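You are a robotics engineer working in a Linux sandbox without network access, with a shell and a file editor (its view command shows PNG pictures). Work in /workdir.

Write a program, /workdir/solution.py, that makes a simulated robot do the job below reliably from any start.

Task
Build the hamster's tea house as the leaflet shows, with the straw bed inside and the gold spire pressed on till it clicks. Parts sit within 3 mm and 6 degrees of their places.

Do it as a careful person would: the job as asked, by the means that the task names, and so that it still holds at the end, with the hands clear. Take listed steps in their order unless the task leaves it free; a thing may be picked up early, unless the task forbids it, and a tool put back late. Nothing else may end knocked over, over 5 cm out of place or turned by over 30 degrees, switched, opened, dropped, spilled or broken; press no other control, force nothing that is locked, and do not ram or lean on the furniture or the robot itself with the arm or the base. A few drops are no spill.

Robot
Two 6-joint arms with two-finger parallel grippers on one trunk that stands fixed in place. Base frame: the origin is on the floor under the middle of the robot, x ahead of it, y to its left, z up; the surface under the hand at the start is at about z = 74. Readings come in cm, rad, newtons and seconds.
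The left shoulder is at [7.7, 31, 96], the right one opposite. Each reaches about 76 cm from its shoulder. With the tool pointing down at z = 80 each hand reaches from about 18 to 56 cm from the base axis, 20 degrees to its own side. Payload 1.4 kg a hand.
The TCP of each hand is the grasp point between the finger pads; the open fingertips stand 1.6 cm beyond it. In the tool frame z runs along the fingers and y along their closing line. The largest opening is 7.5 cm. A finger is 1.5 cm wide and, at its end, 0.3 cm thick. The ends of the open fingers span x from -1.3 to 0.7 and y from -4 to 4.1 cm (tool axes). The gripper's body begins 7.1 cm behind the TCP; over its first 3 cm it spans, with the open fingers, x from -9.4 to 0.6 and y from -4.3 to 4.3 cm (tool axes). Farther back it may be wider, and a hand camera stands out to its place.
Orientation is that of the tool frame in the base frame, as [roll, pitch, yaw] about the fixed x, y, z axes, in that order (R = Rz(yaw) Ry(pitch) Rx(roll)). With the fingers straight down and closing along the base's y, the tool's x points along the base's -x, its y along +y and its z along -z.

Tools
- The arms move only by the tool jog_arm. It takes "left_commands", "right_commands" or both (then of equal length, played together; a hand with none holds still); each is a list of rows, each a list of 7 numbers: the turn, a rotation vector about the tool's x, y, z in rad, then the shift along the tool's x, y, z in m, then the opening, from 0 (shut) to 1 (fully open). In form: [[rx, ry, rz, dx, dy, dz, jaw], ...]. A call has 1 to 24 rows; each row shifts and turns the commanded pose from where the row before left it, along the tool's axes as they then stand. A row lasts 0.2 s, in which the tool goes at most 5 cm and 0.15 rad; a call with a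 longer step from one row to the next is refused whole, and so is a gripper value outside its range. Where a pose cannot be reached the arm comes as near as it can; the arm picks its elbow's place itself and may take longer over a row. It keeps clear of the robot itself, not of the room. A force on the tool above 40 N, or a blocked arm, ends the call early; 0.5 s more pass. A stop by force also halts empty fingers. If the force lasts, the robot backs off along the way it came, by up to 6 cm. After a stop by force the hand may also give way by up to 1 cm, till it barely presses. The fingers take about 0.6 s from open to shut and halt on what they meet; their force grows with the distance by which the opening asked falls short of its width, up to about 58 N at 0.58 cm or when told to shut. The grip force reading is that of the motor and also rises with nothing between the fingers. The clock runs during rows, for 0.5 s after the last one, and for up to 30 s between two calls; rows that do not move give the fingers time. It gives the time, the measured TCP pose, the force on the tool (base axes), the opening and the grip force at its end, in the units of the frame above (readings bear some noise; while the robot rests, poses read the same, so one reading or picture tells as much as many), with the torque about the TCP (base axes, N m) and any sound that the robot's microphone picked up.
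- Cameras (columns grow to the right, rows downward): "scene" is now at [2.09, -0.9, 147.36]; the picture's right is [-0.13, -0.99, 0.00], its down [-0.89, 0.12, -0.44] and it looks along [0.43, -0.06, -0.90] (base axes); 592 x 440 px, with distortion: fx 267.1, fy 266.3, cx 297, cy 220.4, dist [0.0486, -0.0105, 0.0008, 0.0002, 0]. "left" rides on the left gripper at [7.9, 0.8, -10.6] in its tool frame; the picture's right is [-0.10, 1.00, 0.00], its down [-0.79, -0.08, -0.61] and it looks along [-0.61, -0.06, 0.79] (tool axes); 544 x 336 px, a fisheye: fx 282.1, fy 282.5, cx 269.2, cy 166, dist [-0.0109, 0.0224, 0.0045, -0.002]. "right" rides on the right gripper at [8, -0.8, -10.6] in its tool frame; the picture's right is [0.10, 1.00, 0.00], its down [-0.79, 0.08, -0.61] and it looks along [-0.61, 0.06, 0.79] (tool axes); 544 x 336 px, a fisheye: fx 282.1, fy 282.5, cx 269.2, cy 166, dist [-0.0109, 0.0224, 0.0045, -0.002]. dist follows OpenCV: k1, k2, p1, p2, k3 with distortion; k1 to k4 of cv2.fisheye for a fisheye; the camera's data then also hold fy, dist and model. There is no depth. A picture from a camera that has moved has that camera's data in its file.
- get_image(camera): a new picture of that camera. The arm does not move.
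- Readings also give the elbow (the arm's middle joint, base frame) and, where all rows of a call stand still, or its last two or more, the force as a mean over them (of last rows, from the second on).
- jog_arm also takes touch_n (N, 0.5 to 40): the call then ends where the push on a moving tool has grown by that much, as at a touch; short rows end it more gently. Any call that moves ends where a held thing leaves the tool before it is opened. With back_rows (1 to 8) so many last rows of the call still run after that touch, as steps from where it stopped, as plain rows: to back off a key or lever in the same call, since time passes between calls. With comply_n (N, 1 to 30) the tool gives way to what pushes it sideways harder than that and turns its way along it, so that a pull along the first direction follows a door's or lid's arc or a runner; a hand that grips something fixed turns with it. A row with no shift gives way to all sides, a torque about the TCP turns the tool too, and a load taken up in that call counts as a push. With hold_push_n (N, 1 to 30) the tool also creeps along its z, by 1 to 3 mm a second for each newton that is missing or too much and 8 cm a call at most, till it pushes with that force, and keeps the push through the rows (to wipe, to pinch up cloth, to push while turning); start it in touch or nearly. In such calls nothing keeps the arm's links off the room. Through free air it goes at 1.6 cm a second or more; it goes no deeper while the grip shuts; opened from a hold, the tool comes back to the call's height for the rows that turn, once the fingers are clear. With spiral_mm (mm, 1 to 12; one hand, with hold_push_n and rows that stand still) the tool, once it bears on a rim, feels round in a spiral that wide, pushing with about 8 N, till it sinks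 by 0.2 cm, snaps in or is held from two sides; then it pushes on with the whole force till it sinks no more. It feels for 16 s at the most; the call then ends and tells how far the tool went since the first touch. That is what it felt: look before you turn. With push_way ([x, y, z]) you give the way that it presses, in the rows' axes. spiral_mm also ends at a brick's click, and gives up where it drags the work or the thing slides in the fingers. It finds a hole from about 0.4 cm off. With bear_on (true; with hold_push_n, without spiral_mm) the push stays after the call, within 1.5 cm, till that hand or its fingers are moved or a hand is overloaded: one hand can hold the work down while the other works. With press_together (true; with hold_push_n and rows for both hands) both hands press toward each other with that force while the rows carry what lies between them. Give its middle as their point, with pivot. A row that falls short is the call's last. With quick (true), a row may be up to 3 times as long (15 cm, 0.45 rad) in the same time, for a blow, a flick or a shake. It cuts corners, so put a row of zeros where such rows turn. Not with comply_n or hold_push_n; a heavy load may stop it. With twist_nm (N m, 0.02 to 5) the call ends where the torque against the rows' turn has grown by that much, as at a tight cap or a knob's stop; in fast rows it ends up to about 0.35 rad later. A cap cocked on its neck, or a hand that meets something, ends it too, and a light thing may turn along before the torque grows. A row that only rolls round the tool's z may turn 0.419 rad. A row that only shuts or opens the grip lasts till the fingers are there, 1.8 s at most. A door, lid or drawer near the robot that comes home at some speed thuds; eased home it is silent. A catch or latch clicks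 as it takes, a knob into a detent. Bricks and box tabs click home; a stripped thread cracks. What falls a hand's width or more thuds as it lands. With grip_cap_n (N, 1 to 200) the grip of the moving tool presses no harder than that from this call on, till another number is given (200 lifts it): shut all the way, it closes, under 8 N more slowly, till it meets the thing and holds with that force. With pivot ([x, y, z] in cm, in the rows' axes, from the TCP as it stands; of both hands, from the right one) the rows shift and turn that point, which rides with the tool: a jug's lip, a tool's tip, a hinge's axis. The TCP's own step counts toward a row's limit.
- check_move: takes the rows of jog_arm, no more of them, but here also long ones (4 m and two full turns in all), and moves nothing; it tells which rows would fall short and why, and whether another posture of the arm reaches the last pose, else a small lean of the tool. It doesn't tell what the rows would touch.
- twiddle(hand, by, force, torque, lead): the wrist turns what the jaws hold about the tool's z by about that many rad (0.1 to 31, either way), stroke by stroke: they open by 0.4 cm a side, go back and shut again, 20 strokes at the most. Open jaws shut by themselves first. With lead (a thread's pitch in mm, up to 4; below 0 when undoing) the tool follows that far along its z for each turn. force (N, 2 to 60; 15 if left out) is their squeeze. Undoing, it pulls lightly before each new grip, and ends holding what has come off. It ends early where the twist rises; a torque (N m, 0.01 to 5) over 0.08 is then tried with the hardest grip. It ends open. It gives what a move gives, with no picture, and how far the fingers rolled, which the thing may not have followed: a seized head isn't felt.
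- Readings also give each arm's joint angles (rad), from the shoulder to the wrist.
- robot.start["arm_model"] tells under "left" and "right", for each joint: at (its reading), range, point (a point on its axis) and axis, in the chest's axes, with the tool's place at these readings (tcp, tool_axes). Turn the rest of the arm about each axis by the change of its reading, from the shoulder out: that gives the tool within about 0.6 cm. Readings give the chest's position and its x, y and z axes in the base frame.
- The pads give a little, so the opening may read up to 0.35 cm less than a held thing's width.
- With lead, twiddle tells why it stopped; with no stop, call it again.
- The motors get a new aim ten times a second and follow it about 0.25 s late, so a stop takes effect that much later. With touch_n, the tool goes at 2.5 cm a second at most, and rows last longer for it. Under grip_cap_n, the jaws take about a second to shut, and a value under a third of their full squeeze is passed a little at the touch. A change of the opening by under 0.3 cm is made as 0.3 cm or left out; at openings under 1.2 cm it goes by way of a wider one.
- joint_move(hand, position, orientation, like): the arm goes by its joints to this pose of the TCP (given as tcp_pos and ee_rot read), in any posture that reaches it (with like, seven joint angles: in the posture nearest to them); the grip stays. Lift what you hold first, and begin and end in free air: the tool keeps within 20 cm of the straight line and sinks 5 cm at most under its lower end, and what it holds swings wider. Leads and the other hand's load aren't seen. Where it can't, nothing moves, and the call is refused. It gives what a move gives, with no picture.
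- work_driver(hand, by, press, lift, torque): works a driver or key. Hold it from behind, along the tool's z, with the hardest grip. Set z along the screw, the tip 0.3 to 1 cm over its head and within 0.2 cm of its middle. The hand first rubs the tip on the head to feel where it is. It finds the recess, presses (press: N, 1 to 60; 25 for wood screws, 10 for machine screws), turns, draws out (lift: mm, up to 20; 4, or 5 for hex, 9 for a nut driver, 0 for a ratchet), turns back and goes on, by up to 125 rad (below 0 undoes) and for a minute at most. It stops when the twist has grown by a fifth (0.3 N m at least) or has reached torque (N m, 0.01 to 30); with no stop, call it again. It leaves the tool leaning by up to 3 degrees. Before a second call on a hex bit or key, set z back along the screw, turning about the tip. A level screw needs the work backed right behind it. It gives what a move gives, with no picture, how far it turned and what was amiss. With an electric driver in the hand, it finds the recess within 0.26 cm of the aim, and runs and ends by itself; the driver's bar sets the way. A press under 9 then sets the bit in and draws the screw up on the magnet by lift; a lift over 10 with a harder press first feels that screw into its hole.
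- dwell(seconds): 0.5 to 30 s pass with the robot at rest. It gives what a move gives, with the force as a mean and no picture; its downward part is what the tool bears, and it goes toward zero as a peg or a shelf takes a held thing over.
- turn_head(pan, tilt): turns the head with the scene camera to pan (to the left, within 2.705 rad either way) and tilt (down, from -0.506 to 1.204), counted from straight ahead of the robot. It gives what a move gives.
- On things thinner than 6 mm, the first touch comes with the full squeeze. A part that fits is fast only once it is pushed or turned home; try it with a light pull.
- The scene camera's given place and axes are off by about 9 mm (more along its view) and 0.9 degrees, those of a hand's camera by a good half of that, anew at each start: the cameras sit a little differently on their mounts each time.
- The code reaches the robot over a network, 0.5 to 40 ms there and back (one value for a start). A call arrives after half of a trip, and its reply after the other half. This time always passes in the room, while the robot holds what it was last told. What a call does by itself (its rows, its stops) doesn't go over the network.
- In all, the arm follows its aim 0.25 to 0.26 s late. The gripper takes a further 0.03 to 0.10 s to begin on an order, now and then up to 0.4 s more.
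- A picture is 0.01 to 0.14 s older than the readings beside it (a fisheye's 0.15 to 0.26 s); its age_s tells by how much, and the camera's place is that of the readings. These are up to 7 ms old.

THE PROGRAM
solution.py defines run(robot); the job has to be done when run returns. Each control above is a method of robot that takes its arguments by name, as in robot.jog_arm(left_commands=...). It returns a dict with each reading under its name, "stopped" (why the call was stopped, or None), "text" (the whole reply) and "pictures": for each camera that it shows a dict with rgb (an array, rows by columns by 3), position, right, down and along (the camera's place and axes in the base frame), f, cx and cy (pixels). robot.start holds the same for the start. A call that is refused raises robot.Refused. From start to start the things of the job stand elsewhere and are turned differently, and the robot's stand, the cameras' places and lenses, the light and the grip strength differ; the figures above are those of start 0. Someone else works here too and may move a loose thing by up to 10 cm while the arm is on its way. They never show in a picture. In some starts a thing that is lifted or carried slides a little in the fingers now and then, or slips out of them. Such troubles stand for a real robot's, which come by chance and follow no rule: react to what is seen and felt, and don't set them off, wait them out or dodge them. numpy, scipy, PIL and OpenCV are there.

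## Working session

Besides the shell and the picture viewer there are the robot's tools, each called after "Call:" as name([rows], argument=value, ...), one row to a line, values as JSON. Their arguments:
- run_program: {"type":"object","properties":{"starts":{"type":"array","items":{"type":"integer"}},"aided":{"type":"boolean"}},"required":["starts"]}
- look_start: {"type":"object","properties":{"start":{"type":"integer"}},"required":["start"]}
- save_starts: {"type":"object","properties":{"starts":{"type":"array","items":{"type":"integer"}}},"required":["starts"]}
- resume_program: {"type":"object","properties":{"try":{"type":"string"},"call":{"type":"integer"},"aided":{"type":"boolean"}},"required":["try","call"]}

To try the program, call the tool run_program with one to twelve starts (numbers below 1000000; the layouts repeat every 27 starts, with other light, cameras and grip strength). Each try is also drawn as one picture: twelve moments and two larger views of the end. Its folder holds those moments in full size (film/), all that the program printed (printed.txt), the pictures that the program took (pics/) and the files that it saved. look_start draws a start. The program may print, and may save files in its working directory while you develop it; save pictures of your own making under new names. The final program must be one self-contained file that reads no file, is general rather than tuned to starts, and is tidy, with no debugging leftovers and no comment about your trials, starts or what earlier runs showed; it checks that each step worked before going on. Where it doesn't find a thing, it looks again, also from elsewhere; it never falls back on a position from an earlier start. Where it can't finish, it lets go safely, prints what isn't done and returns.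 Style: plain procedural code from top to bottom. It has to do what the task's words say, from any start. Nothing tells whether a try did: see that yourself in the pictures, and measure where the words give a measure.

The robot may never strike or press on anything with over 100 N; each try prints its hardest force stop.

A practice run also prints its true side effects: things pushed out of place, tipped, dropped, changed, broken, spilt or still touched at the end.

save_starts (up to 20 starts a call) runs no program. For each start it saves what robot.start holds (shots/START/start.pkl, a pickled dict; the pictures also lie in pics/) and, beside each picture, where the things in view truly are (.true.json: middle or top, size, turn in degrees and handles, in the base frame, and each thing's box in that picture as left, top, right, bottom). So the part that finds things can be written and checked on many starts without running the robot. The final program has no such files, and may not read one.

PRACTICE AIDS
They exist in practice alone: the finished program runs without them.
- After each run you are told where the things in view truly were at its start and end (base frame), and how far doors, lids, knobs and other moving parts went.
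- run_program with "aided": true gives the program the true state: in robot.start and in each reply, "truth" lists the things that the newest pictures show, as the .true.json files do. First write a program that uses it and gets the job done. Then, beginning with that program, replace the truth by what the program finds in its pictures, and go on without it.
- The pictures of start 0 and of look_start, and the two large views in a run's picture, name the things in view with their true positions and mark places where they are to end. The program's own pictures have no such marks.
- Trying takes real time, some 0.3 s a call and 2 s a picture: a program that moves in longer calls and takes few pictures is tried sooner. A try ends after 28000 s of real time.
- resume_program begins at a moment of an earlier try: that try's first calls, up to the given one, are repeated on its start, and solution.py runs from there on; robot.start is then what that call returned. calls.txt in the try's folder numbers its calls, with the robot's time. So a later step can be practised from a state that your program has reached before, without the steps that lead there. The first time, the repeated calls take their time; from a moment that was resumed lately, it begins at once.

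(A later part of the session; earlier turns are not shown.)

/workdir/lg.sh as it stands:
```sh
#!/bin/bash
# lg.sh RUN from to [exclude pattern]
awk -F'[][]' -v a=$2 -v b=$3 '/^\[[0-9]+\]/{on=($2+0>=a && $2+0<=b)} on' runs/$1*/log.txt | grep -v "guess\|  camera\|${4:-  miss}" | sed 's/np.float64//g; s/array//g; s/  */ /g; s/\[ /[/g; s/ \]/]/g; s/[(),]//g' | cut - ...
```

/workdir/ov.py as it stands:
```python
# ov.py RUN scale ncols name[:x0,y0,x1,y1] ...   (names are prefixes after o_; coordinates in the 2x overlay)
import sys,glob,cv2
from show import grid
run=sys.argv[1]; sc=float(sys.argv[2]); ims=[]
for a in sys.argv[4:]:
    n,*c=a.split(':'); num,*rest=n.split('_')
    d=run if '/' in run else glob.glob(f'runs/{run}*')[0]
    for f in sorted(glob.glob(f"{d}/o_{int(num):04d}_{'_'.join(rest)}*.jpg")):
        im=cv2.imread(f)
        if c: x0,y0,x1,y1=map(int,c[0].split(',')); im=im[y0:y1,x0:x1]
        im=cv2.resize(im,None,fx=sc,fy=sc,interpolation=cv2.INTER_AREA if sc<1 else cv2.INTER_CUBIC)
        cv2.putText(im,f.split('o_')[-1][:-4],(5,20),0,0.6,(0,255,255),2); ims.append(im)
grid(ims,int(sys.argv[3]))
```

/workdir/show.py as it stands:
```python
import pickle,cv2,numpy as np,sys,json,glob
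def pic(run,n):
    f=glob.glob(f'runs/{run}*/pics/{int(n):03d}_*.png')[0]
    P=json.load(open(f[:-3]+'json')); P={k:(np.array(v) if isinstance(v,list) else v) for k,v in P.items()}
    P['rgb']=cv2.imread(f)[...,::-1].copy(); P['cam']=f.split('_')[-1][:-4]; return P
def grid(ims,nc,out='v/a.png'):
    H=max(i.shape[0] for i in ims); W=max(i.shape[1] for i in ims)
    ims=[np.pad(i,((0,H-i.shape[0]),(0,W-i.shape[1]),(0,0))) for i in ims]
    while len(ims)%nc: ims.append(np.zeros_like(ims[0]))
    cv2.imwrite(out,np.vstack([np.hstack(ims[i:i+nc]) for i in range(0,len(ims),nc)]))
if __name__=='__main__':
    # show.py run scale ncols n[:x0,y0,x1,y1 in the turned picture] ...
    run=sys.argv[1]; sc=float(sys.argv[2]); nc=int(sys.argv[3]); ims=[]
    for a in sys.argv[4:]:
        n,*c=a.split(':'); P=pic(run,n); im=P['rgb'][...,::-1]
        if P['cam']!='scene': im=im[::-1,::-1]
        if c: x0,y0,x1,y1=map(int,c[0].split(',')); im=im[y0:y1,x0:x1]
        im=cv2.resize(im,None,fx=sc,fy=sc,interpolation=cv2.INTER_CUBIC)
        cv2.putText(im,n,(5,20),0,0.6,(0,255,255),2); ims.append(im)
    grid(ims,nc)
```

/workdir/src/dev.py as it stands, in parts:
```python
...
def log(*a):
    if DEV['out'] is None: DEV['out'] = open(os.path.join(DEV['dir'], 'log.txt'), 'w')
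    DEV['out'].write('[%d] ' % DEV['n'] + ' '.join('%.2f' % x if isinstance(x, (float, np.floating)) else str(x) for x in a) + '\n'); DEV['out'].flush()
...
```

Call:
run_program(starts=[56,59,61,63,66,67])

```text
start 56: the program ran to its end; ended at 2182 s after 1920 calls; force stops 0; side effects: house spire is still touched; picture: runs/018_start56/film.png
truly, at the start (base frame, cm): straw bed block middle [36.7, 12.5, 76.0], turned -103.0 degrees; grooved corner post middle [64.1, 24.0, 80.3], turned -90.0 degrees; grooved corner post middle [64.1, 29.8, 80.3], turned -90.0 degrees; grooved corner post middle [64.1, 35.6, 80.3], turned -90.0 degrees; grooved corner post middle [64.1, 41.4, 80.3], turned -90.0 degrees; paper-paned wall middle [57.5, 36.0, 79.2], turned -90.0 degrees; round-window wall middle [44.1, 28.5, 79.2], turned -90.0 degrees; round-window wall middle [44.1, 39.5, 79.2], turned -90.0 degrees; doorway wall middle [51.5, 27.5, 79.2], turned -90.0 degrees; wide lower roof middle [58.5, -14.0, 77.1], turned -90.0 degrees; red upper storey middle [57.5, -34.7, 76.9], turned -117.0 degrees; pointed top roof middle [40.7, -16.7, 78.2], turned 86.0 degrees; veranda railing middle [49.8, -26.5, 77.5], turned -90.0 degrees; veranda railing middle [44.3, -26.5, 77.5], turned -90.0 degrees; gold roof spire middle [40.7, -1.1, 76.4], turned -2.0 degrees; tea house floor middle [52.3, 6.0, 76.4], turned -90.0 degrees
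truly, at the end (base frame, cm): straw bed block middle [53.8, 5.9, 77.5], turned 90.0 degrees; grooved corner post middle [58.1, 0.6, 80.5], turned -90.0 degrees; grooved corner post middle [49.7, 0.5, 80.5], turned -90.0 degrees; grooved corner post middle [58.1, 11.4, 80.5], turned -90.0 degrees; grooved corner post middle [49.6, 11.3, 80.5], turned -90.0 degrees; round-window wall middle [53.8, 0.5, 80.4], turned 0.0 degrees; doorway wall middle [49.7, 5.9, 80.4], turned -90.0 degrees; wide lower roof middle [53.8, 5.9, 84.8], turned -90.0 degrees; red upper storey middle [53.9, 5.9, 86.4], turned -89.0 degrees; pointed top roof middle [53.8, 5.8, 89.9], turned 91.0 degrees; veranda railing middle [45.7, 11.0, 77.7], turned -90.0 degrees; veranda railing middle [45.7, 1.0, 77.7], turned -90.0 degrees; gold roof spire middle [53.8, 5.9, 94.7], turned 162.0 degrees; tea house floor middle [52.4, 6.0, 76.4], turned -90.0 degrees; tea house kit board middle [52.3, 6.0, 75.4], turned -90.0 degrees; tea house leaflet middle [82.0, -1.2, 87.3], turned -85.0 degrees
'motor']] * rows)
  File "solution.py", line 797, in command
    reply = S['robot'].jog_arm(**{arm['name'] + '_commands': rows[first:first + 24]}, **options)
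  File "solution.py", line 148, in call
    if time.time() - DEV['t0'] > DEV.get('limit', 3300): raise TimeoutError('dev limit')
                                                         ^^^^^^^^^^^^^^^^^^^^^^^^^^^^^^^
TimeoutError: dev limit

done [0, 1, 2, 3, 4, 5, 6, 7, 8, 9, 10, 11, 12, 13]

start 59: the program ran to its end; ended at 1342 s after 1048 calls; force stops 0; side effects: none; picture: runs/018_start59/film.png
truly, at the start (base frame, cm): straw bed block middle [27.4, 20.8, 76.3], turned -70.0 degrees; grooved corner post middle [54.1, 24.0, 80.3], turned -90.0 degrees; grooved corner post middle [54.1, 29.8, 80.3], turned -90.0 degrees; grooved corner post middle [54.1, 35.6, 80.3], turned -90.0 degrees; grooved corner post middle [54.1, 41.4, 80.3], turned -90.0 degrees; paper-paned wall middle [47.5, 36.0, 79.2], turned -90.0 degrees; round-window wall middle [34.1, 28.5, 79.2], turned -90.0 degrees; round-window wall middle [34.1, 39.5, 79.2], turned -90.0 degrees; doorway wall middle [41.5, 27.5, 79.2], turned -90.0 degrees; wide lower roof middle [48.5, -14.0, 77.1], turned -90.0 degrees; red upper storey middle [46.2, -31.8, 77.5], turned 0.0 degrees; pointed top roof middle [27.9, -11.7, 78.2], turned -103.0 degrees; veranda railing middle [39.8, -26.5, 77.5], turned -90.0 degrees; veranda railing middle [34.3, -26.5, 77.5], turned -90.0 degrees; gold roof spire middle [32.7, -36.0, 74.7], turned -80.0 degrees; tea house floor middle [42.3, 6.0, 76.4], turned -90.0 degrees
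truly, at the end (base frame, cm): straw bed block middle [43.8, 6.1, 77.5], turned -90.0 degrees; grooved corner post middle [48.0, 0.6, 80.5], turned -88.0 degrees; grooved corner post middle [39.6, 0.6, 80.5], turned -88.0 degrees; grooved corner post middle [48.0, 11.4, 80.5], turned -90.0 degrees; grooved corner post middle [39.6, 11.4, 80.5], turned -90.0 degrees; paper-paned wall middle [48.0, 6.0, 80.4], turned 90.0 degrees; round-window wall middle [43.8, 0.6, 80.4], turned 180.0 degrees; doorway wall middle [39.6, 6.0, 80.4], turned -90.0 degrees; wide lower roof middle [43.8, 6.0, 84.8], turned -90.0 degrees; red upper storey middle [43.8, 6.0, 86.4], turned 0.0 degrees; pointed top roof middle [43.7, 5.9, 89.9], turned -90.0 degrees; veranda railing middle [35.6, 11.0, 77.7], turned -90.0 degrees; veranda railing middle [35.6, 1.0, 77.7], turned -89.0 degrees; gold roof spire middle [43.7, 5.9, 93.2], turned 24.0 degrees
done [0, 1, 2, 3, 4, 5, 6, 7, 8, 9, 10, 11, 12, 13, 14]

start 61: the program ran to its end; ended at 1485 s after 1161 calls; force stops 0; side effects: none; picture: runs/018_start61/film.png
truly, at the start (base frame, cm): straw bed block middle [34.5, 8.0, 76.3], turned -126.0 degrees; grooved corner post middle [59.1, 24.0, 80.3], turned -90.0 degrees; grooved corner post middle [59.1, 29.8, 80.3], turned -90.0 degrees; grooved corner post middle [59.1, 35.6, 80.3], turned -90.0 degrees; grooved corner post middle [59.1, 41.4, 80.3], turned -90.0 degrees; paper-paned wall middle [52.5, 36.0, 79.2], turned -90.0 degrees; round-window wall middle [39.1, 28.5, 79.2], turned -90.0 degrees; round-window wall middle [39.1, 39.5, 79.2], turned -90.0 degrees; doorway wall middle [46.5, 27.5, 79.2], turned -90.0 degrees; wide lower roof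 middle [59.7, -33.4, 76.6], turned -2.0 degrees; red upper storey middle [33.1, -30.3, 77.5], turned -155.0 degrees; pointed top roof middle [34.0, -10.8, 78.2], turned -78.0 degrees; veranda railing middle [44.8, -26.5, 77.5], turned -90.0 degrees; veranda railing middle [39.3, -26.5, 77.5], turned -90.0 degrees; gold roof spire middle [47.4, -31.6, 76.4], turned -23.0 degrees; tea house floor middle [47.3, 6.0, 76.4], turned -90.0 degrees
truly, at the end (base frame, cm): straw bed block middle [48.8, 6.1, 77.5], turned -90.0 degrees; grooved corner post middle [53.1, 0.6, 80.5], turned -90.0 degrees; grooved corner post middle [44.7, 0.6, 80.5], turned -90.0 degrees; grooved corner post middle [53.1, 11.5, 80.5], turned -90.0 degrees; grooved corner post middle [44.7, 11.5, 80.5], turned -90.0 degrees; paper-paned wall middle [53.1, 6.1, 80.4], turned 90.0 degrees; round-window wall middle [48.9, 0.6, 80.4], turned 180.0 degrees; round-window wall middle [48.9, 11.5, 80.4], turned -180.0 degrees; doorway wall middle [44.7, 6.1, 80.4], turned -90.0 degrees; wide lower roof middle [48.9, 6.0, 84.9], turned 90.0 degrees; red upper storey middle [49.0, 6.0, 86.4], turned -90.0 degrees; pointed top roof middle [49.0, 5.9, 90.0], turned -90.0 degrees; veranda railing middle [40.6, 11.1, 77.7], turned -89.0 degrees; veranda railing middle [40.7, 1.0, 77.7], turned -90.0 degrees; gold roof spire middle [49.0, 5.9, 93.2], turned -175.0 degrees
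done [0, 1, 2, 3, 4, 5, 6, 7, 8, 9, 10, 11, 12, 13, 14]

start 63: the program ran to its end; ended at 1355 s after 1062 calls; force stops 0; side effects: none; picture: runs/018_start63/film.png
truly, at the start (base frame, cm): straw bed block middle [33.9, 11.0, 76.3], turned 124.0 degrees; grooved corner post middle [59.1, 9.0, 80.3], turned -90.0 degrees; grooved corner post middle [59.1, 14.8, 80.3], turned -90.0 degrees; grooved corner post middle [59.1, 20.6, 80.3], turned -90.0 degrees; grooved corner post middle [59.1, 26.4, 80.3], turned -90.0 degrees; paper-paned wall middle [52.5, 21.0, 79.2], turned -90.0 degrees; round-window wall middle [39.1, 13.5, 79.2], turned -90.0 degrees; round-window wall middle [39.1, 24.5, 79.2], turned -90.0 degrees; doorway wall middle [46.5, 12.5, 79.2], turned -90.0 degrees; wide lower roof middle [57.9, -46.4, 76.8], turned 77.0 degrees; red upper storey middle [42.5, -50.4, 76.7], turned -82.0 degrees; pointed top roof middle [38.8, -25.5, 78.2], turned -90.0 degrees; veranda railing middle [44.8, -41.5, 77.5], turned -90.0 degrees; veranda railing middle [39.3, -41.5, 77.5], turned -90.0 degrees; gold roof spire middle [34.2, -18.8, 76.4], turned 11.0 degrees; tea house floor middle [47.3, -9.0, 76.4], turned -90.0 degrees
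truly, at the end (base frame, cm): straw bed block middle [48.9, -8.9, 77.5], turned 90.0 degrees; grooved corner post middle [53.5, -14.3, 80.7], turned -90.0 degrees; grooved corner post middle [44.2, -14.7, 80.6], turned 180.0 degrees; grooved corner post middle [53.1, -3.5, 80.5], turned -89.0 degrees; grooved corner post middle [44.4, -3.6, 80.6], turned -90.0 degrees; paper-paned wall middle [51.9, -9.2, 80.4], turned -90.0 degrees; round-window wall middle [48.9, -14.8, 80.7], turned -179.0 degrees; round-window wall middle [48.9, -3.5, 80.4], turned 1.0 degrees; doorway wall middle [44.3, -9.0, 80.5], turned -91.0 degrees; wide lower roof middle [57.9, -46.5, 76.8], turned 77.0 degrees; red upper storey middle [42.5, -50.5, 76.7], turned -84.0 degrees; pointed top roof middle [38.8, -25.5, 78.2], turned -90.0 degrees; veranda railing middle [44.8, -41.5, 77.5], turned -90.0 degrees; veranda railing middle [39.3, -41.5, 77.5], turned -90.0 degrees; gold roof spire middle [34.2, -18.5, 76.4], turned 91.0 degrees; tea house floor middle [47.4, -9.0, 76.4], turned -90.0 degrees
^^^^^^^^^^^^^^^^^^^^^^^^^^^^^^^^^^^^^^^^^^^^^^^^^^^^^^^^^^^^^^^^^^^^^^^^^^^^^^^^^^^^
  File "solution.py", line 1889, in bring
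    arm = pick(part, seats)
  File "solution.py", line 1599, in pick
    plan = approach(part, seats)
  File "solution.py", line 1557, in approach
    raise Trouble('there is no way to grip the ' + part['kind']['name'])
<run_path>.Trouble: there is no way to grip the wall

done [0, 1, 2, 3, 4, 5, 6, 7]

start 66: the program ran to its end; ended at 1596 s after 1226 calls; force stops 0; side effects: none; picture: runs/018_start66/film.png
truly, at the start (base frame, cm): straw bed block middle [42.4, 21.9, 76.3], turned 169.0 degrees; grooved corner post middle [54.1, 9.0, 80.3], turned -90.0 degrees; grooved corner post middle [54.1, 14.8, 80.3], turned -90.0 degrees; grooved corner post middle [54.1, 20.6, 80.3], turned -90.0 degrees; grooved corner post middle [54.1, 26.4, 80.3], turned -90.0 degrees; paper-paned wall middle [47.5, 21.0, 79.2], turned -90.0 degrees; round-window wall middle [34.1, 13.5, 79.2], turned -90.0 degrees; round-window wall middle [34.1, 24.5, 79.2], turned -90.0 degrees; doorway wall middle [41.5, 12.5, 79.2], turned -90.0 degrees; wide lower roof middle [48.5, -29.0, 77.1], turned -90.0 degrees; red upper storey middle [45.5, -47.8, 77.5], turned -17.0 degrees; pointed top roof middle [29.8, -26.6, 78.2], turned -9.0 degrees; veranda railing middle [39.8, -41.5, 77.5], turned -90.0 degrees; veranda railing middle [34.3, -41.5, 77.5], turned -90.0 degrees; gold roof spire middle [39.0, -21.2, 76.4], turned -18.0 degrees; tea house floor middle [42.3, -9.0, 76.4], turned -90.0 degrees
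truly, at the end (base frame, cm): straw bed block middle [43.9, -8.9, 77.5], turned 90.0 degrees; grooved corner post middle [48.1, -14.3, 80.5], turned -91.0 degrees; grooved corner post middle [39.6, -14.3, 80.5], turned -180.0 degrees; grooved corner post middle [48.1, -3.5, 80.5], turned -90.0 degrees; grooved corner post middle [39.6, -3.5, 80.5], turned -90.0 degrees; round-window wall middle [43.9, -14.3, 80.4], turned 180.0 degrees; round-window wall middle [43.9, -3.5, 80.4], turned 0.0 degrees; doorway wall middle [39.7, -8.9, 80.4], turned -90.0 degrees; wide lower roof middle [43.8, -8.9, 84.9], turned -90.0 degrees; red upper storey middle [43.8, -8.9, 86.4], turned 0.0 degrees; pointed top roof middle [43.8, -8.9, 90.0], turned 90.0 degrees; veranda railing middle [35.7, -3.9, 77.7], turned 91.0 degrees; veranda railing middle [35.7, -13.9, 77.7], turned 90.0 degrees; gold roof spire middle [43.8, -8.9, 93.2], turned 167.0 degrees
done [0, 1, 2, 3, 4, 5, 6, 7, 8, 9, 10, 11, 12, 13, 14]

start 67: the program ran to its end; ended at 2016 s after 1612 calls; force stops 0; side effects: house top is still touched; house spire is still touched; picture: runs/018_start67/film.png
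truly, at the start (base frame, cm): straw bed block middle [37.5, 18.5, 76.3], turned -23.0 degrees; grooved corner post middle [59.1, 24.0, 80.3], turned -90.0 degrees; grooved corner post middle [59.1, 29.8, 80.3], turned -90.0 degrees; grooved corner post middle [59.1, 35.6, 80.3], turned -90.0 degrees; grooved corner post middle [59.1, 41.4, 80.3], turned -90.0 degrees; paper-paned wall middle [52.5, 36.0, 79.2], turned -90.0 degrees; round-window wall middle [39.1, 28.5, 79.2], turned -90.0 degrees; round-window wall middle [39.1, 39.5, 79.2], turned -90.0 degrees; doorway wall middle [46.5, 27.5, 79.2], turned -90.0 degrees; wide lower roof middle [53.5, -14.0, 77.1], turned -90.0 degrees; red upper storey middle [44.7, -35.2, 76.8], turned 55.0 degrees; pointed top roof middle [39.1, -12.1, 78.2], turned 21.0 degrees; veranda railing middle [44.8, -26.5, 77.5], turned -90.0 degrees; veranda railing middle [39.3, -26.5, 77.5], turned -90.0 degrees; gold roof spire middle [62.5, 4.5, 76.4], turned 69.0 degrees
truly, at the end (base frame, cm): straw bed block middle [48.7, 5.9, 77.5], turned -90.0 degrees; grooved corner post middle [52.9, 0.5, 80.5], turned -90.0 degrees; grooved corner post middle [44.5, 0.5, 80.5], turned -90.0 degrees; grooved corner post middle [44.5, 11.3, 80.5], turned -90.0 degrees; doorway wall middle [44.6, 5.9, 80.4], turned -90.0 degrees; wide lower roof middle [48.7, 5.9, 84.8], turned -90.0 degrees; red upper storey middle [48.6, 5.8, 86.4], turned -180.0 degrees; pointed top roof middle [48.7, 5.8, 89.9], turned 1.0 degrees; veranda railing middle [40.6, 10.9, 77.7], turned -90.0 degrees; veranda railing middle [40.6, 0.9, 77.7], turned -90.0 degrees; gold roof spire middle [48.6, 5.9, 93.4], turned 59.0 degrees; tea house floor middle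 [47.3, 6.0, 76.4], turned -90.0 degrees; tea house kit board middle [47.3, 6.0, 75.4], turned -90.0 degrees; tea house leaflet middle [75.3, 8.2, 87.3], turned -90.0 degrees
^^^^^^^^^^^^^^^^^
  File "solution.py", line 797, in command
    reply = S['robot'].jog_arm(**{arm['name'] + '_commands': rows[first:first + 24]}, **options)
  File "solution.py", line 148, in call
    if time.time() - DEV['t0'] > DEV.get('limit', 3300): raise TimeoutError('dev limit')
                                                         ^^^^^^^^^^^^^^^^^^^^^^^^^^^^^^^
TimeoutError: dev limit

done [0, 1, 2, 3, 4, 5, 6, 7, 8, 9, 10, 11, 12, 13]
```

```bash
cd /workdir; cat > sm.sh <<'E'
#!/bin/bash
# sm.sh RUN : calls per step and troubles
for d in runs/$1*; do echo -n "${d##*start}: "; awk '/=====/{n=substr($1,2)+0; if(p!="") printf "%d%s ", n-p, (k>1?"(x" k ")":""); p=n; k=0} /\] lowered/{k++} /TROUBLE|STOP|REFUSED/{t=t "\n      " substr($0,1,110)} END{print "| real " r t} /===== end/{r=$(NF-2)}' $d/log.txt | head -${2:-8}; done
E
chmod +x sm.sh; ./sm.sh 018; python3 /tmp/m2.py 018_start56 right 12 | cut -c1-60
```

```text
56: 5 92 59 55 99(x2) 65 126(x2) 76 688(x9) 152(x2) 62 84 127(x2) 57 66 86 | real 4500.22
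      [1190] TROUBLE the wall does not go in
      [1599] STOP right stopped in row 7 (right hand): the held thing left the tool; the commanded pose is now the m
      [1600] TROUBLE the wide roof has slipped from the fingers
59: 5 54 51 55 54 50 100 85 102(x2) 63 70 61 50 65 52 109 | real 2759.46
61: 5 44 62 65 52 48 82 81 72 62 91 71 130(x4) 76 60 138 | real 3204.77
63: 5 82 154(x2) 73(x2) 85 64 73 114 71 319(x4) | real 2596.81
      [977] TROUBLE the wall has not stayed in its place
      [1025] TROUBLE there is no way to grip the wall
      [1032] TROUBLE there is no way to grip the wall
      [1038] TROUBLE there is no way to grip the wall
      [1044] TROUBLE there is no way to grip the wall
      [1050] TROUBLE there is no way to grip the wall
      [1056] TROUBLE there is no way to grip the wall
66: 39 54 130(x2) 72(x2) 72 69 60 91 77 99 59 51 62 59 63 147 | real 3213.14
67: 60 63 76 62 95 65 111 91 106 136(x2) 71 72 152(x2) 128(x2) 68 235(x3) | real 4505.74
      [27] TROUBLE there is no way to grip the spire
      [1502] STOP left stopped in row 2 (left hand): the arm was blocked (hand on something outside); the commanded 
      [1504] STOP left stopped in row 6 (left hand): the arm was blocked (hand on something outside); the commanded 
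      [1506] STOP left stopped in row 6 (left hand): the arm was blocked (hand on something outside); the commanded 
      [1558] STOP left stopped in row 2 (left hand): the arm was blocked (hand on something outside); the commanded 
      [1560] STOP left stopped in row 6 (left hand): the arm was blocked (hand on something outside); the commanded 
      [1562] STOP left stopped in row 6 (left hand): the arm was blocked (hand on something outside); the commanded 
4 anchor
1600 anchor
```

```bash
cd /workdir; ./lg.sh 018_start63 743 985 "  miss\|widen\|follow\|look " 150 | cut -c1-130 | awk '!/\] lower /|| (++n%2==0)' | head -150
```

```text
[743] part wall 0.87 [-0.05 0. 0.01 -0.14 -0.9 -0.9] t [-2.75 0. 1.21] r [-0.1 -0.9 -0.9]
[743] placed 0.87 [0.05 -0. -0.01 0.14 0.9 0.9]
[743] ===== step 8 wall robot t 898.00 real 1815.15 cpu 107.76
[743] plan left 5.58 open 2.56 lean 52.50 t [5.2 30.28 6.41] r [95.8 95.8 -47.3] to t [5.7 0. 1.2] r [0. 0. 0.] 7.2 0
[747] part wall 0.81 [-0. 0.06 0. 0.1 0.05 -0.03] t [5.2 30.06 0.] r [0.1 0.1 -0.]
[750] part wall 0.95 [-0. 0.09 0. -0.06 -0.06 -0.07] t [5.2 30.15 0.01] r [0. -0. -0.1]
[755] grasp miss [0.03 0. -0.05 -0. 0. 0.]
[756] gap 0.30 force 34.30
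[758] watch t [-14.76 -0.63 26.67] r [0. 148. 0.]
[762] part wall 0.90 [-0.15 0. 0.31 -0.09 -0.33 0.37] t [5.8 -0.47 9.87] r [-0.2 -0.7 -0.5]
[762] line up True 0 [-0.1 0.47 -0.07 0.2 0.67 0.52]
[767] part wall 0.78 [-0. -0. 0.03 -0.01 0.06 -0.01] t [5.48 0.23 8.98] r [1. 0.7 -0.]
[767] line up True 1 [0.22 -0.23 0.82 -0.99 -0.73 0.05]
[778] part wall 0.91 [0.01 0. 0.01 -0.08 0.36 0.03] t [5.75 0.02 9.92] r [0.6 -0.2 0.2]
[778] line up True 2 [-0.05 -0.02 -0.12 -0.58 0.18 -0.22]
[778] line up False 0 [0.03 -0.07 -1.07 -0.84 -0.25 -0.22]
[785] part wall 0.92 [-0.01 -0. -0.02 0.04 0. -0.] t [5.92 0.24 9.06] r [-0.3 -0.2 0.2]
[785] line up False 1 [-0.14 -0.29 -0.21 0.09 -0.28 -0.18]
[799] part wall 0.91 [-0.02 -0. 0.01 -0.01 0.44 -0.03] t [5.89 -0.05 8.96] r [-0.6 0.1 -0.1]
[799] line up False 2 [-0.11 0. -0.11 0.3 -0.56 0.08]
[803] part wall 0.86 [-0. -0. -0.01 -0.01 0.25 0.03] t [5.78 -0.02 8.95] r [-0.3 0.3 -0.2]
[803] line up False 3 [0. -0.03 -0.1 0.04 -0.72 0.16]
[804] lower 7.68 [0.1 -0.06 -7.68 0.14 -0.65 0.21] F [-2.5 1.4 -0.4]
[806] lower 7.48 [-0.07 0.03 -7.48 0.25 -0.33 0.37] F [-0.5 0.3 0.0]
[808] lower 7.28 [0.19 -0.1 -7.28 -0.08 -0.96 0.48] F [-7.1 3.5 -2.0]
[810] lower 7.27 [0.1 -0.04 -7.27 0.02 -0.81 0.43] F [4.7 -2.2 1.8]
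[812] lower 7.24 [0.01 0.02 -7.24 0.13 -0.64 0.46] F [2.5 -0.9 0.3]
[817] part wall 0.83 [0.02 -0. -0.01 0.05 0.15 -0.02] t [5.62 0.06 8.48] r [0.2 0.9 -0.5]
[817] lowered 7.28 [0.08 -0.06 -7.28 -0.21 -0.93 0.52]
[821] part wall 0.83 [0.06 -0.01 0.06 0.1 -0.53 0.06] t [5.07 0.34 8.89] r [0.8 3.1 -0.6]
[821] line up True 0 [0.63 -0.34 0.98 -0.84 -3.05 0.58]
[827] part wall 0.88 [-0.06 -0. 0.01 -0.04 0.2 0.] t [5.54 -0.18 10.2] r [0.2 -0.2 -0.1]
[827] line up True 1 [0.16 0.18 -0.32 -0.22 0.21 0.1]
[833] part wall 0.97 [0.04 0. -0.04 0.03 0.25 0.06] t [5.82 0.46 9.54] r [0.8 0.1 0.4]
[833] line up True 2 [-0.12 -0.46 0.34 -0.76 -0.15 -0.43]
[840] part wall 0.91 [0.01 0. 0.01 -0.05 -0.14 -0.01] t [5.81 -0.08 9.96] r [-0.8 0.2 0.]
[840] line up True 3 [-0.11 0.08 -0.08 0.83 -0.15 -0.02]
[840] line up False 0 [-0.03 0.04 -1.03 0.57 -0.58 -0.02]
[850] part wall 0.82 [-0.03 -0. 0.03 0.01 -0.16 -0.04] t [5.57 -0.17 8.79] r [0.2 -0. -0.4]
[850] line up False 1 [0.21 0.12 0.14 -0.42 -0.43 0.36]
[855] part wall 0.87 [0.01 0. 0.01 -0.06 0.49 0.04] t [5.7 0.02 8.97] r [1. -0.5 -0.]
[855] line up False 2 [0.08 -0.06 -0.05 -1.21 0.05 0.04]
[855] lower 7.77 [-0. -0.02 -7.77 -0.96 0.48 0.04] F [0.3 0.0 0.5]
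[857] lower 7.12 [-0. 0.05 -7.12 -1.17 0.11 0.09] F [-2.7 1.2 -0.5]
[859] lower 7.04 [0.01 0.06 -7.04 -1.28 -0.03 0.13] F [-6.9 3.4 -2.7]
[861] lower 7.08 [0.04 -0.15 -7.08 -0.66 -0.7 0.29] F [-9.3 5.6 -0.5]
[863] lower 7.15 [-0.21 0.09 -7.15 -0.23 -0.41 0.34] F [4.0 -0.8 0.4]
[865] lower 7.17 [-0.1 0.18 -7.17 0.03 -0.44 0.75] F [-0.3 0.2 0.3]
[870] part wall 0.84 [0.05 0. -0.05 0.05 0.28 0.05] t [5.76 0.06 8.26] r [0.6 0.6 -0.8]
[870] lowered 7.06 [-0.06 -0.06 -7.06 -0.55 -0.61 0.76]
[874] part wall 0.88 [0. 0. -0.08 0.09 -0.65 0.] t [5.66 0.09 10.39] r [0. 0.9 -0.9]
[874] line up True 0 [0.13 -0.04 -0.59 -0.05 -0.9 0.88]
[888] part wall 0.97 [0.01 -0. -0.01 0.07 0.82 0.01] t [5.84 0.34 9.61] r [1.4 -0.1 0.2]
[888] line up True 1 [-0.05 -0.29 0.19 -1.35 0.13 -0.25]
[895] part wall 0.90 [0.01 0. 0.03 -0.02 -0.49 -0.03] t [5.88 -0.04 9.91] r [-0. 0.2 -0.1]
[895] line up True 2 [-0.09 0.09 -0.11 0.04 -0.16 0.09]
[895] line up False 0 [-0.01 0.05 -1.06 -0.22 -0.6 0.09]
[905] part wall 0.84 [-0.03 -0. 0.02 0.02 -0.12 -0.04] t [5.88 -0.03 8.83] r [-0.6 -0.7 -0.]
[905] line up False 1 [-0.01 0.03 0.02 0.34 0.24 0.02]
[905] lower 7.63 [-0.09 0.08 -7.63 0.59 0.67 0.02] F [-1.0 0.8 -0.7]
[907] lower 7.40 [-0.1 0.02 -7.4 0.34 0.37 -0.21] F [-2.4 0.3 -1.1]
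[909] lower 7.07 [0.09 0.01 -7.07 0.16 -0.26 0.01] F [-0.3 -0.3 -0.2]
[911] lower 7.07 [0.07 -0.02 -7.07 0.08 -0.21 0.01] F [-4.6 2.4 -1.2]
[913] lower 7.01 [0.05 0.13 -7.01 0.36 -0.26 0.23] F [-2.9 1.2 -1.9]
[918] part wall 0.83 [-0.01 -0. 0.05 -0.05 0.37 -0.01] t [5.78 0.06 8.13] r [0.4 0.2 -0.2]
[918] lowered 6.93 [-0.08 -0.06 -6.93 -0.43 -0.2 0.16]
[922] part wall 0.87 [0.02 -0.01 0.03 0.08 -0.5 0.] t [5.8 -0.02 10.4] r [0. 0.2 -0.3]
[922] line up True 0 [-0.19 -0.03 -0.6 -0.04 -0.23 0.28]
[930] part wall 0.95 [0.03 0. 0.01 -0.09 1.21 0.11] t [5.8 0.1 9.82] r [1.3 -0.6 0.1]
[930] line up True 1 [-0.19 -0.15 -0.02 -1.32 0.59 -0.08]
[934] part wall 0.93 [0.01 -0. 0.03 0.02 0.11 0.02] t [5.61 -0.04 9.88] r [1. -0.3 -0.3]
[934] line up True 2 [0. -0.01 -0.08 -1.04 0.29 0.27]
[934] line up False 0 [0.08 -0.06 -1.03 -1.29 -0.14 0.27]
[940] part wall 0.84 [-0.02 -0. 0.01 0.01 -0.38 -0.04] t [5.63 0.06 8.57] r [-0.2 -0.2 0.4]
[940] line up False 1 [0.07 -0.16 0.28 -0.05 -0.23 -0.36]
[945] part wall 0.85 [-0. 0. -0. -0.04 -0.01 0.] t [5.75 -0.11 8.8] r [-0.7 -0.7 -0.]
[945] line up False 2 [-0.06 0.02 0.05 0.45 0.28 0.02]
[945] lower 7.60 [-0.14 0.06 -7.6 0.71 0.72 0.02] F [0.9 0.2 -0.1]
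[947] lower 7.53 [0.04 -0.03 -7.53 0.52 0.15 -0.17] F [-5.6 3.3 -0.6]
[949] lower 7.20 [0.21 -0. -7.2 0.5 -0.41 0.03] F [-0.9 -1.2 -0.5]
[951] lower 7.24 [0.04 0.04 -7.24 0.56 0. 0.04] F [2.5 0.1 0.1]
[953] lower 6.97 [0.01 -0.08 -6.97 0.26 0.03 -0.18] F [5.3 -2.7 1.7]
[955] lower 6.29 [0.27 -0.11 -6.29 0.19 -0.57 0.02] F [-4.3 3.0 0.3]
[957] lower 6.10 [-0.14 0.12 -6.1 0.62 0.21 0.05] F [-1.4 1.6 1.3]
[959] lower 5.00 [0.08 0.02 -5. 0.12 -0.73 0.09] F [-1.0 1.3 1.4]
[961] lower 3.03 [-0. -0.04 -3.03 -0.42 -0.81 0.7] F [-3.6 1.4 1.8]
[963] lower 0.83 [0.24 0.06 -0.83 -0.99 -1.78 0.91] F [-0.3 0.1 2.8]
[967] part wall 0.75 [-0.03 0. 0.04 0. -0.65 0.01] t [4.7 -0.16 1.37] r [-0.3 -0.4 0.2]
[967] lowered 0.17 [1. 0.16 -0.17 0.28 0.44 -0.24]
[973] part wall 0.26 [-0.21 0.01 -0.08 0.88 -3.84 -1.7] t [5.49 0.01 1.12] r [0.9 -3.9 -1.7]
[973] placed 0.26 [0.21 -0.01 0.08 -0.88 3.84 1.7]
[977] part wall 0.84 [0.11 0.01 -0.04 -0.02 2.38 5.31] t [5.81 0.01 1.16] r [-0. 2.4 5.3]
[977] placed 0.84 [-0.11 -0.01 0.04 0.02 -2.38 -5.31]
[977] TROUBLE the wall has not stayed in its place
[977] plan right 1.10 open 2.56 lean 30.17 t [6.1 -0.15 7.66] r [-116.3 107.1 33.6] to t [5.7 0. 1.2] r [0. 0. 0.] 7.2 0
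[983] part wall 0.39 [0.01 -0. -0. 0. 0.84 -0.35] t [5.81 0.01 1.16] r [0. 3.2 5.]
```

```bash
cd /workdir; ./lg.sh 018_start63 930 977 "  miss\|follow\|lower \|line" 150 | cut -c1-150; python3 ov.py 018_start63 0.9 2 945 967
```

```text
[930] widen 12 1 8.00 0.60 [-0.02 -0.14 -0. 0.05 -0.26 0.2]
[930] widen 12 1.60 8.00 0.60 [-0.04 -0.15 -0.05 0.12 -0.25 0.19]
[930] widen 12 2.50 8.00 0.60 [-0.06 -0.12 -0.06 0.13 -0.24 0.14]
[930] widen 12 4 8.00 0.60 [-0.05 -0.1 -0.06 0.12 -0.19 0.11]
[930] widen 1 1 7.20 0.94 [0.41 -0.1 0.31 -0.22 0.77 0.36]
[930] look ['left' 0.61 [0.03 0.08 0.11 0.06 -0.05 0.08] 'right' 0.6 [0.01 -0.  0.01 -0.01 -0.  0.01]]
[930] part wall 0.95 [0.03 0. 0.01 -0.09 1.21 0.11] t [5.8 0.1 9.82] r [1.3 -0.6 0.1]
[933] widen 12 1 8.00 0.61 [0.01 0.07 0.3 -0.22 0.32 -0.33]
[934] widen 12 1 8.00 0.59 [-0.03 -0.09 -0.03 0.11 -0.25 0.11]
[934] widen 12 1.60 8.00 0.60 [-0.07 -0.1 -0.06 0.15 -0.26 0.1]
[934] widen 12 2.50 8.00 0.59 [-0.08 -0.09 -0.07 0.15 -0.24 0.09]
[934] widen 12 4 8.00 0.59 [-0.06 -0.07 -0.06 0.12 -0.19 0.07]
[934] widen 1 1 7.20 0.93 [0.16 -0.28 0.61 0.09 0.03 0.02]
[934] look ['left' 0.61 [-0.02 -0.01 0.02 -0.05 0.02 -0.01] 'right' 0.59 [0. 0. 0. 0. -0. 0.]]
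[934] part wall 0.93 [0.01 -0. 0.03 0.02 0.11 0.02] t [5.61 -0.04 9.88] r [1. -0.3 -0.3]
[939] widen 12 1 8.00 0.47 [0.41 1.4 -1.72 -0.24 -0.1 -0.74]
[939] widen 12 1.60 8.00 0.51 [0.42 0.88 -1.11 -0.11 0.19 -0.74]
[939] widen 12 2.50 8.00 0.52 [0.41 0.55 -0.76 -0. 0.41 -0.68]
[939] widen 12 4 8.00 0.52 [0.34 0.33 -0.5 0.05 0.43 -0.56]
[940] widen 12 1 8.00 0.61 [-0.07 -0.19 -0.03 0.1 -0.26 0.17]
[940] widen 1 1 7.20 0.83 [-0.42 -0.15 0.28 0.08 -0.33 -0.19]
[940] look ['left' 0.47 [0.02 0.14 -0.3  0.15 0.24 0.06] 'right' 0.61 [-0.  -0.  0.  -0.01 -0.  0.]]
[940] part wall 0.84 [-0.02 -0. 0.01 0.01 -0.38 -0.04] t [5.63 0.06 8.57] r [-0.2 -0.2 0.4]
[944] widen 12 1 8.00 0.50 [0.02 -0.57 0.64 0.13 0.16 -0.3]
[944] widen 12 1.60 8.00 0.50 [0.07 -0.37 0.41 0.19 0.15 -0.33]
[944] widen 12 2.50 8.00 0.51 [0.06 -0.25 0.27 0.17 0.1 -0.28]
[944] widen 12 4 8.00 0.52 [0.05 -0.16 0.17 0.12 0.06 -0.2]
[945] widen 12 1 8.00 0.61 [-0.06 -0.15 -0.01 0.12 -0.31 0.16]
[945] widen 1 1 7.20 0.83 [-0.13 0.12 0.17 -0.17 -0.02 -0.03]
[945] look ['left' 0.5 [-0.01 -0.05 0.09 -0.06 -0.1  -0.08] 'right' 0.61 [0.  -0.  0.  0.  -0.01 0.01]]
[945] part wall 0.85 [-0. 0. -0. -0.04 -0.01 0.] t [5.75 -0.11 8.8] r [-0.7 -0.7 -0.]
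[966] widen 12 1 8.63 0.28 [-0.48 1.81 2.04 -0.06 1.06 0.82]
[966] widen 12 1.60 8.63 0.28 [-0.28 1.19 1.33 0.27 0.84 0.84]
[966] widen 12 2.50 8.63 0.60 [-1.96 0.65 2.06 -0.14 -2.22 2.7]
[967] widen 12 1 8.00 0.57 [0.09 -0.2 0.1 0.05 -0.18 0.24]
[967] widen 12 1.60 8.00 0.57 [0.05 -0.22 0.05 0.13 -0.15 0.24]
[967] widen 12 2.50 8.00 0.57 [0.04 -0.19 0.02 0.14 -0.11 0.21]
[967] widen 12 4 8.00 0.57 [0.02 -0.15 0. 0.13 -0.09 0.17]
[967] widen 1 1 7.20 0.65 [-0.37 0.01 0.5 0.01 -0.41 0.03]
[967] look ['left' 0.6 [-0.78 -0.11 0.31 -0.13 -0.86 0.47] 'right' 0.57 [0.  -0.02 0.02 0.01 0.  0.]]
[967] part wall 0.75 [-0.03 0. 0.04 0. -0.65 0.01] t [4.7 -0.16 1.37] r [-0.3 -0.4 0.2]
[967] lowered 0.17 [1. 0.16 -0.17 0.28 0.44 -0.24]
[972] widen 12 1 8.00 0.46 [0.59 -2.88 -0.82 0.31 -0.69 1.46]
[972] widen 12 1.60 8.00 0.46 [0.42 -1.94 -0.73 1.05 -0.47 1.4]
[972] widen 12 2.50 8.00 0.50 [0.31 -1.29 -0.56 1.19 -0.31 1.11]
[972] widen 12 4 8.00 0.50 [0.21 -0.81 -0.37 0.88 -0.19 0.76]
[973] widen 12 1 8.00 0.56 [-0.17 0.13 -0.01 0.4 0.06 0.29]
[973] widen 12 1.60 8.00 0.56 [-0.1 -0.01 -0.03 0.35 -0.02 0.3]
[973] widen 12 2.50 8.00 0.55 [-0.09 -0.04 -0.03 0.27 -0.05 0.22]
[973] widen 12 4 8.00 0.56 [-0.05 -0.05 -0.04 0.21 -0.06 0.17]
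[973] widen 1 1 12 0.08 [-0.23 0.01 -0.13 -0.01 -0.17 -0.07]
[973] widen 1 2.50 12 0.22 [-0.84 0.01 0.02 -0.04 -1.22 -0.44]
[973] look ['left' 0.46 [0.07 -0.28 0.14 -0.1  -0.5  0.07] 'right' 0.56 [-0.02 0.01 0.01 0.05 0.03 0.03]]
[973] part wall 0.26 [-0.21 0.01 -0.08 0.88 -3.84 -1.7] t [5.49 0.01 1.12] r [0.9 -3.9 -1.7]
[973] placed 0.26 [0.21 -0.01 0.08 -0.88 3.84 1.7]
[976] widen 13 1 8.00 0.46 [-1.25 0.75 -1.38 -0.41 -1.91 0.56]
[976] widen 13 1.60 8.00 0.47 [-0.89 0.51 -0.79 -0.51 -1.72 0.25]
[976] widen 13 2.50 8.00 0.47 [-0.61 0.34 -0.48 -0.51 -1.28 0.11]
[976] widen 13 4 8.00 0.47 [-0.4 0.21 -0.3 -0.44 -0.85 0.06]
[977] widen 13 1 8.00 0.57 [0.12 -0.02 -0.14 0.08 -0.28 0.26]
[977] widen 13 1.60 8.00 0.57 [0.07 -0.06 -0.16 0.14 -0.28 0.23]
[977] widen 13 2.50 8.00 0.57 [0.03 -0.07 -0.15 0.16 -0.25 0.19]
[977] widen 13 4 8.00 0.57 [0.02 -0.06 -0.12 0.14 -0.19 0.14]
[977] widen 1 1 12 0.12 [0.77 -0. 0.04 0.03 1.22 -0.21]
[977] widen 1 2.50 12 0.83 [0.51 0.05 -0.11 0.01 0.78 1.78]
[977] look ['left' 0.46 [-0.15 -0.01 -0.28 0.12 -0.03 -0.14] 'right' 0.57 [-0.  -0.  0.01 0.01 -0.  0.]]
[977] part wall 0.84 [0.11 0.01 -0.04 -0.02 2.38 5.31] t [5.81 0.01 1.16] r [-0. 2.4 5.3]
[977] placed 0.84 [-0.11 -0.01 0.04 0.02 -2.38 -5.31]
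[977] TROUBLE the wall has not stayed in its place
[977] plan right 1.10 open 2.56 lean 30.17 t [6.1 -0.15 7.66] r [-116.3 107.1 33.6] to t [5.7 0. 1.2] r [0. 0. 0.] 7.2 0
```

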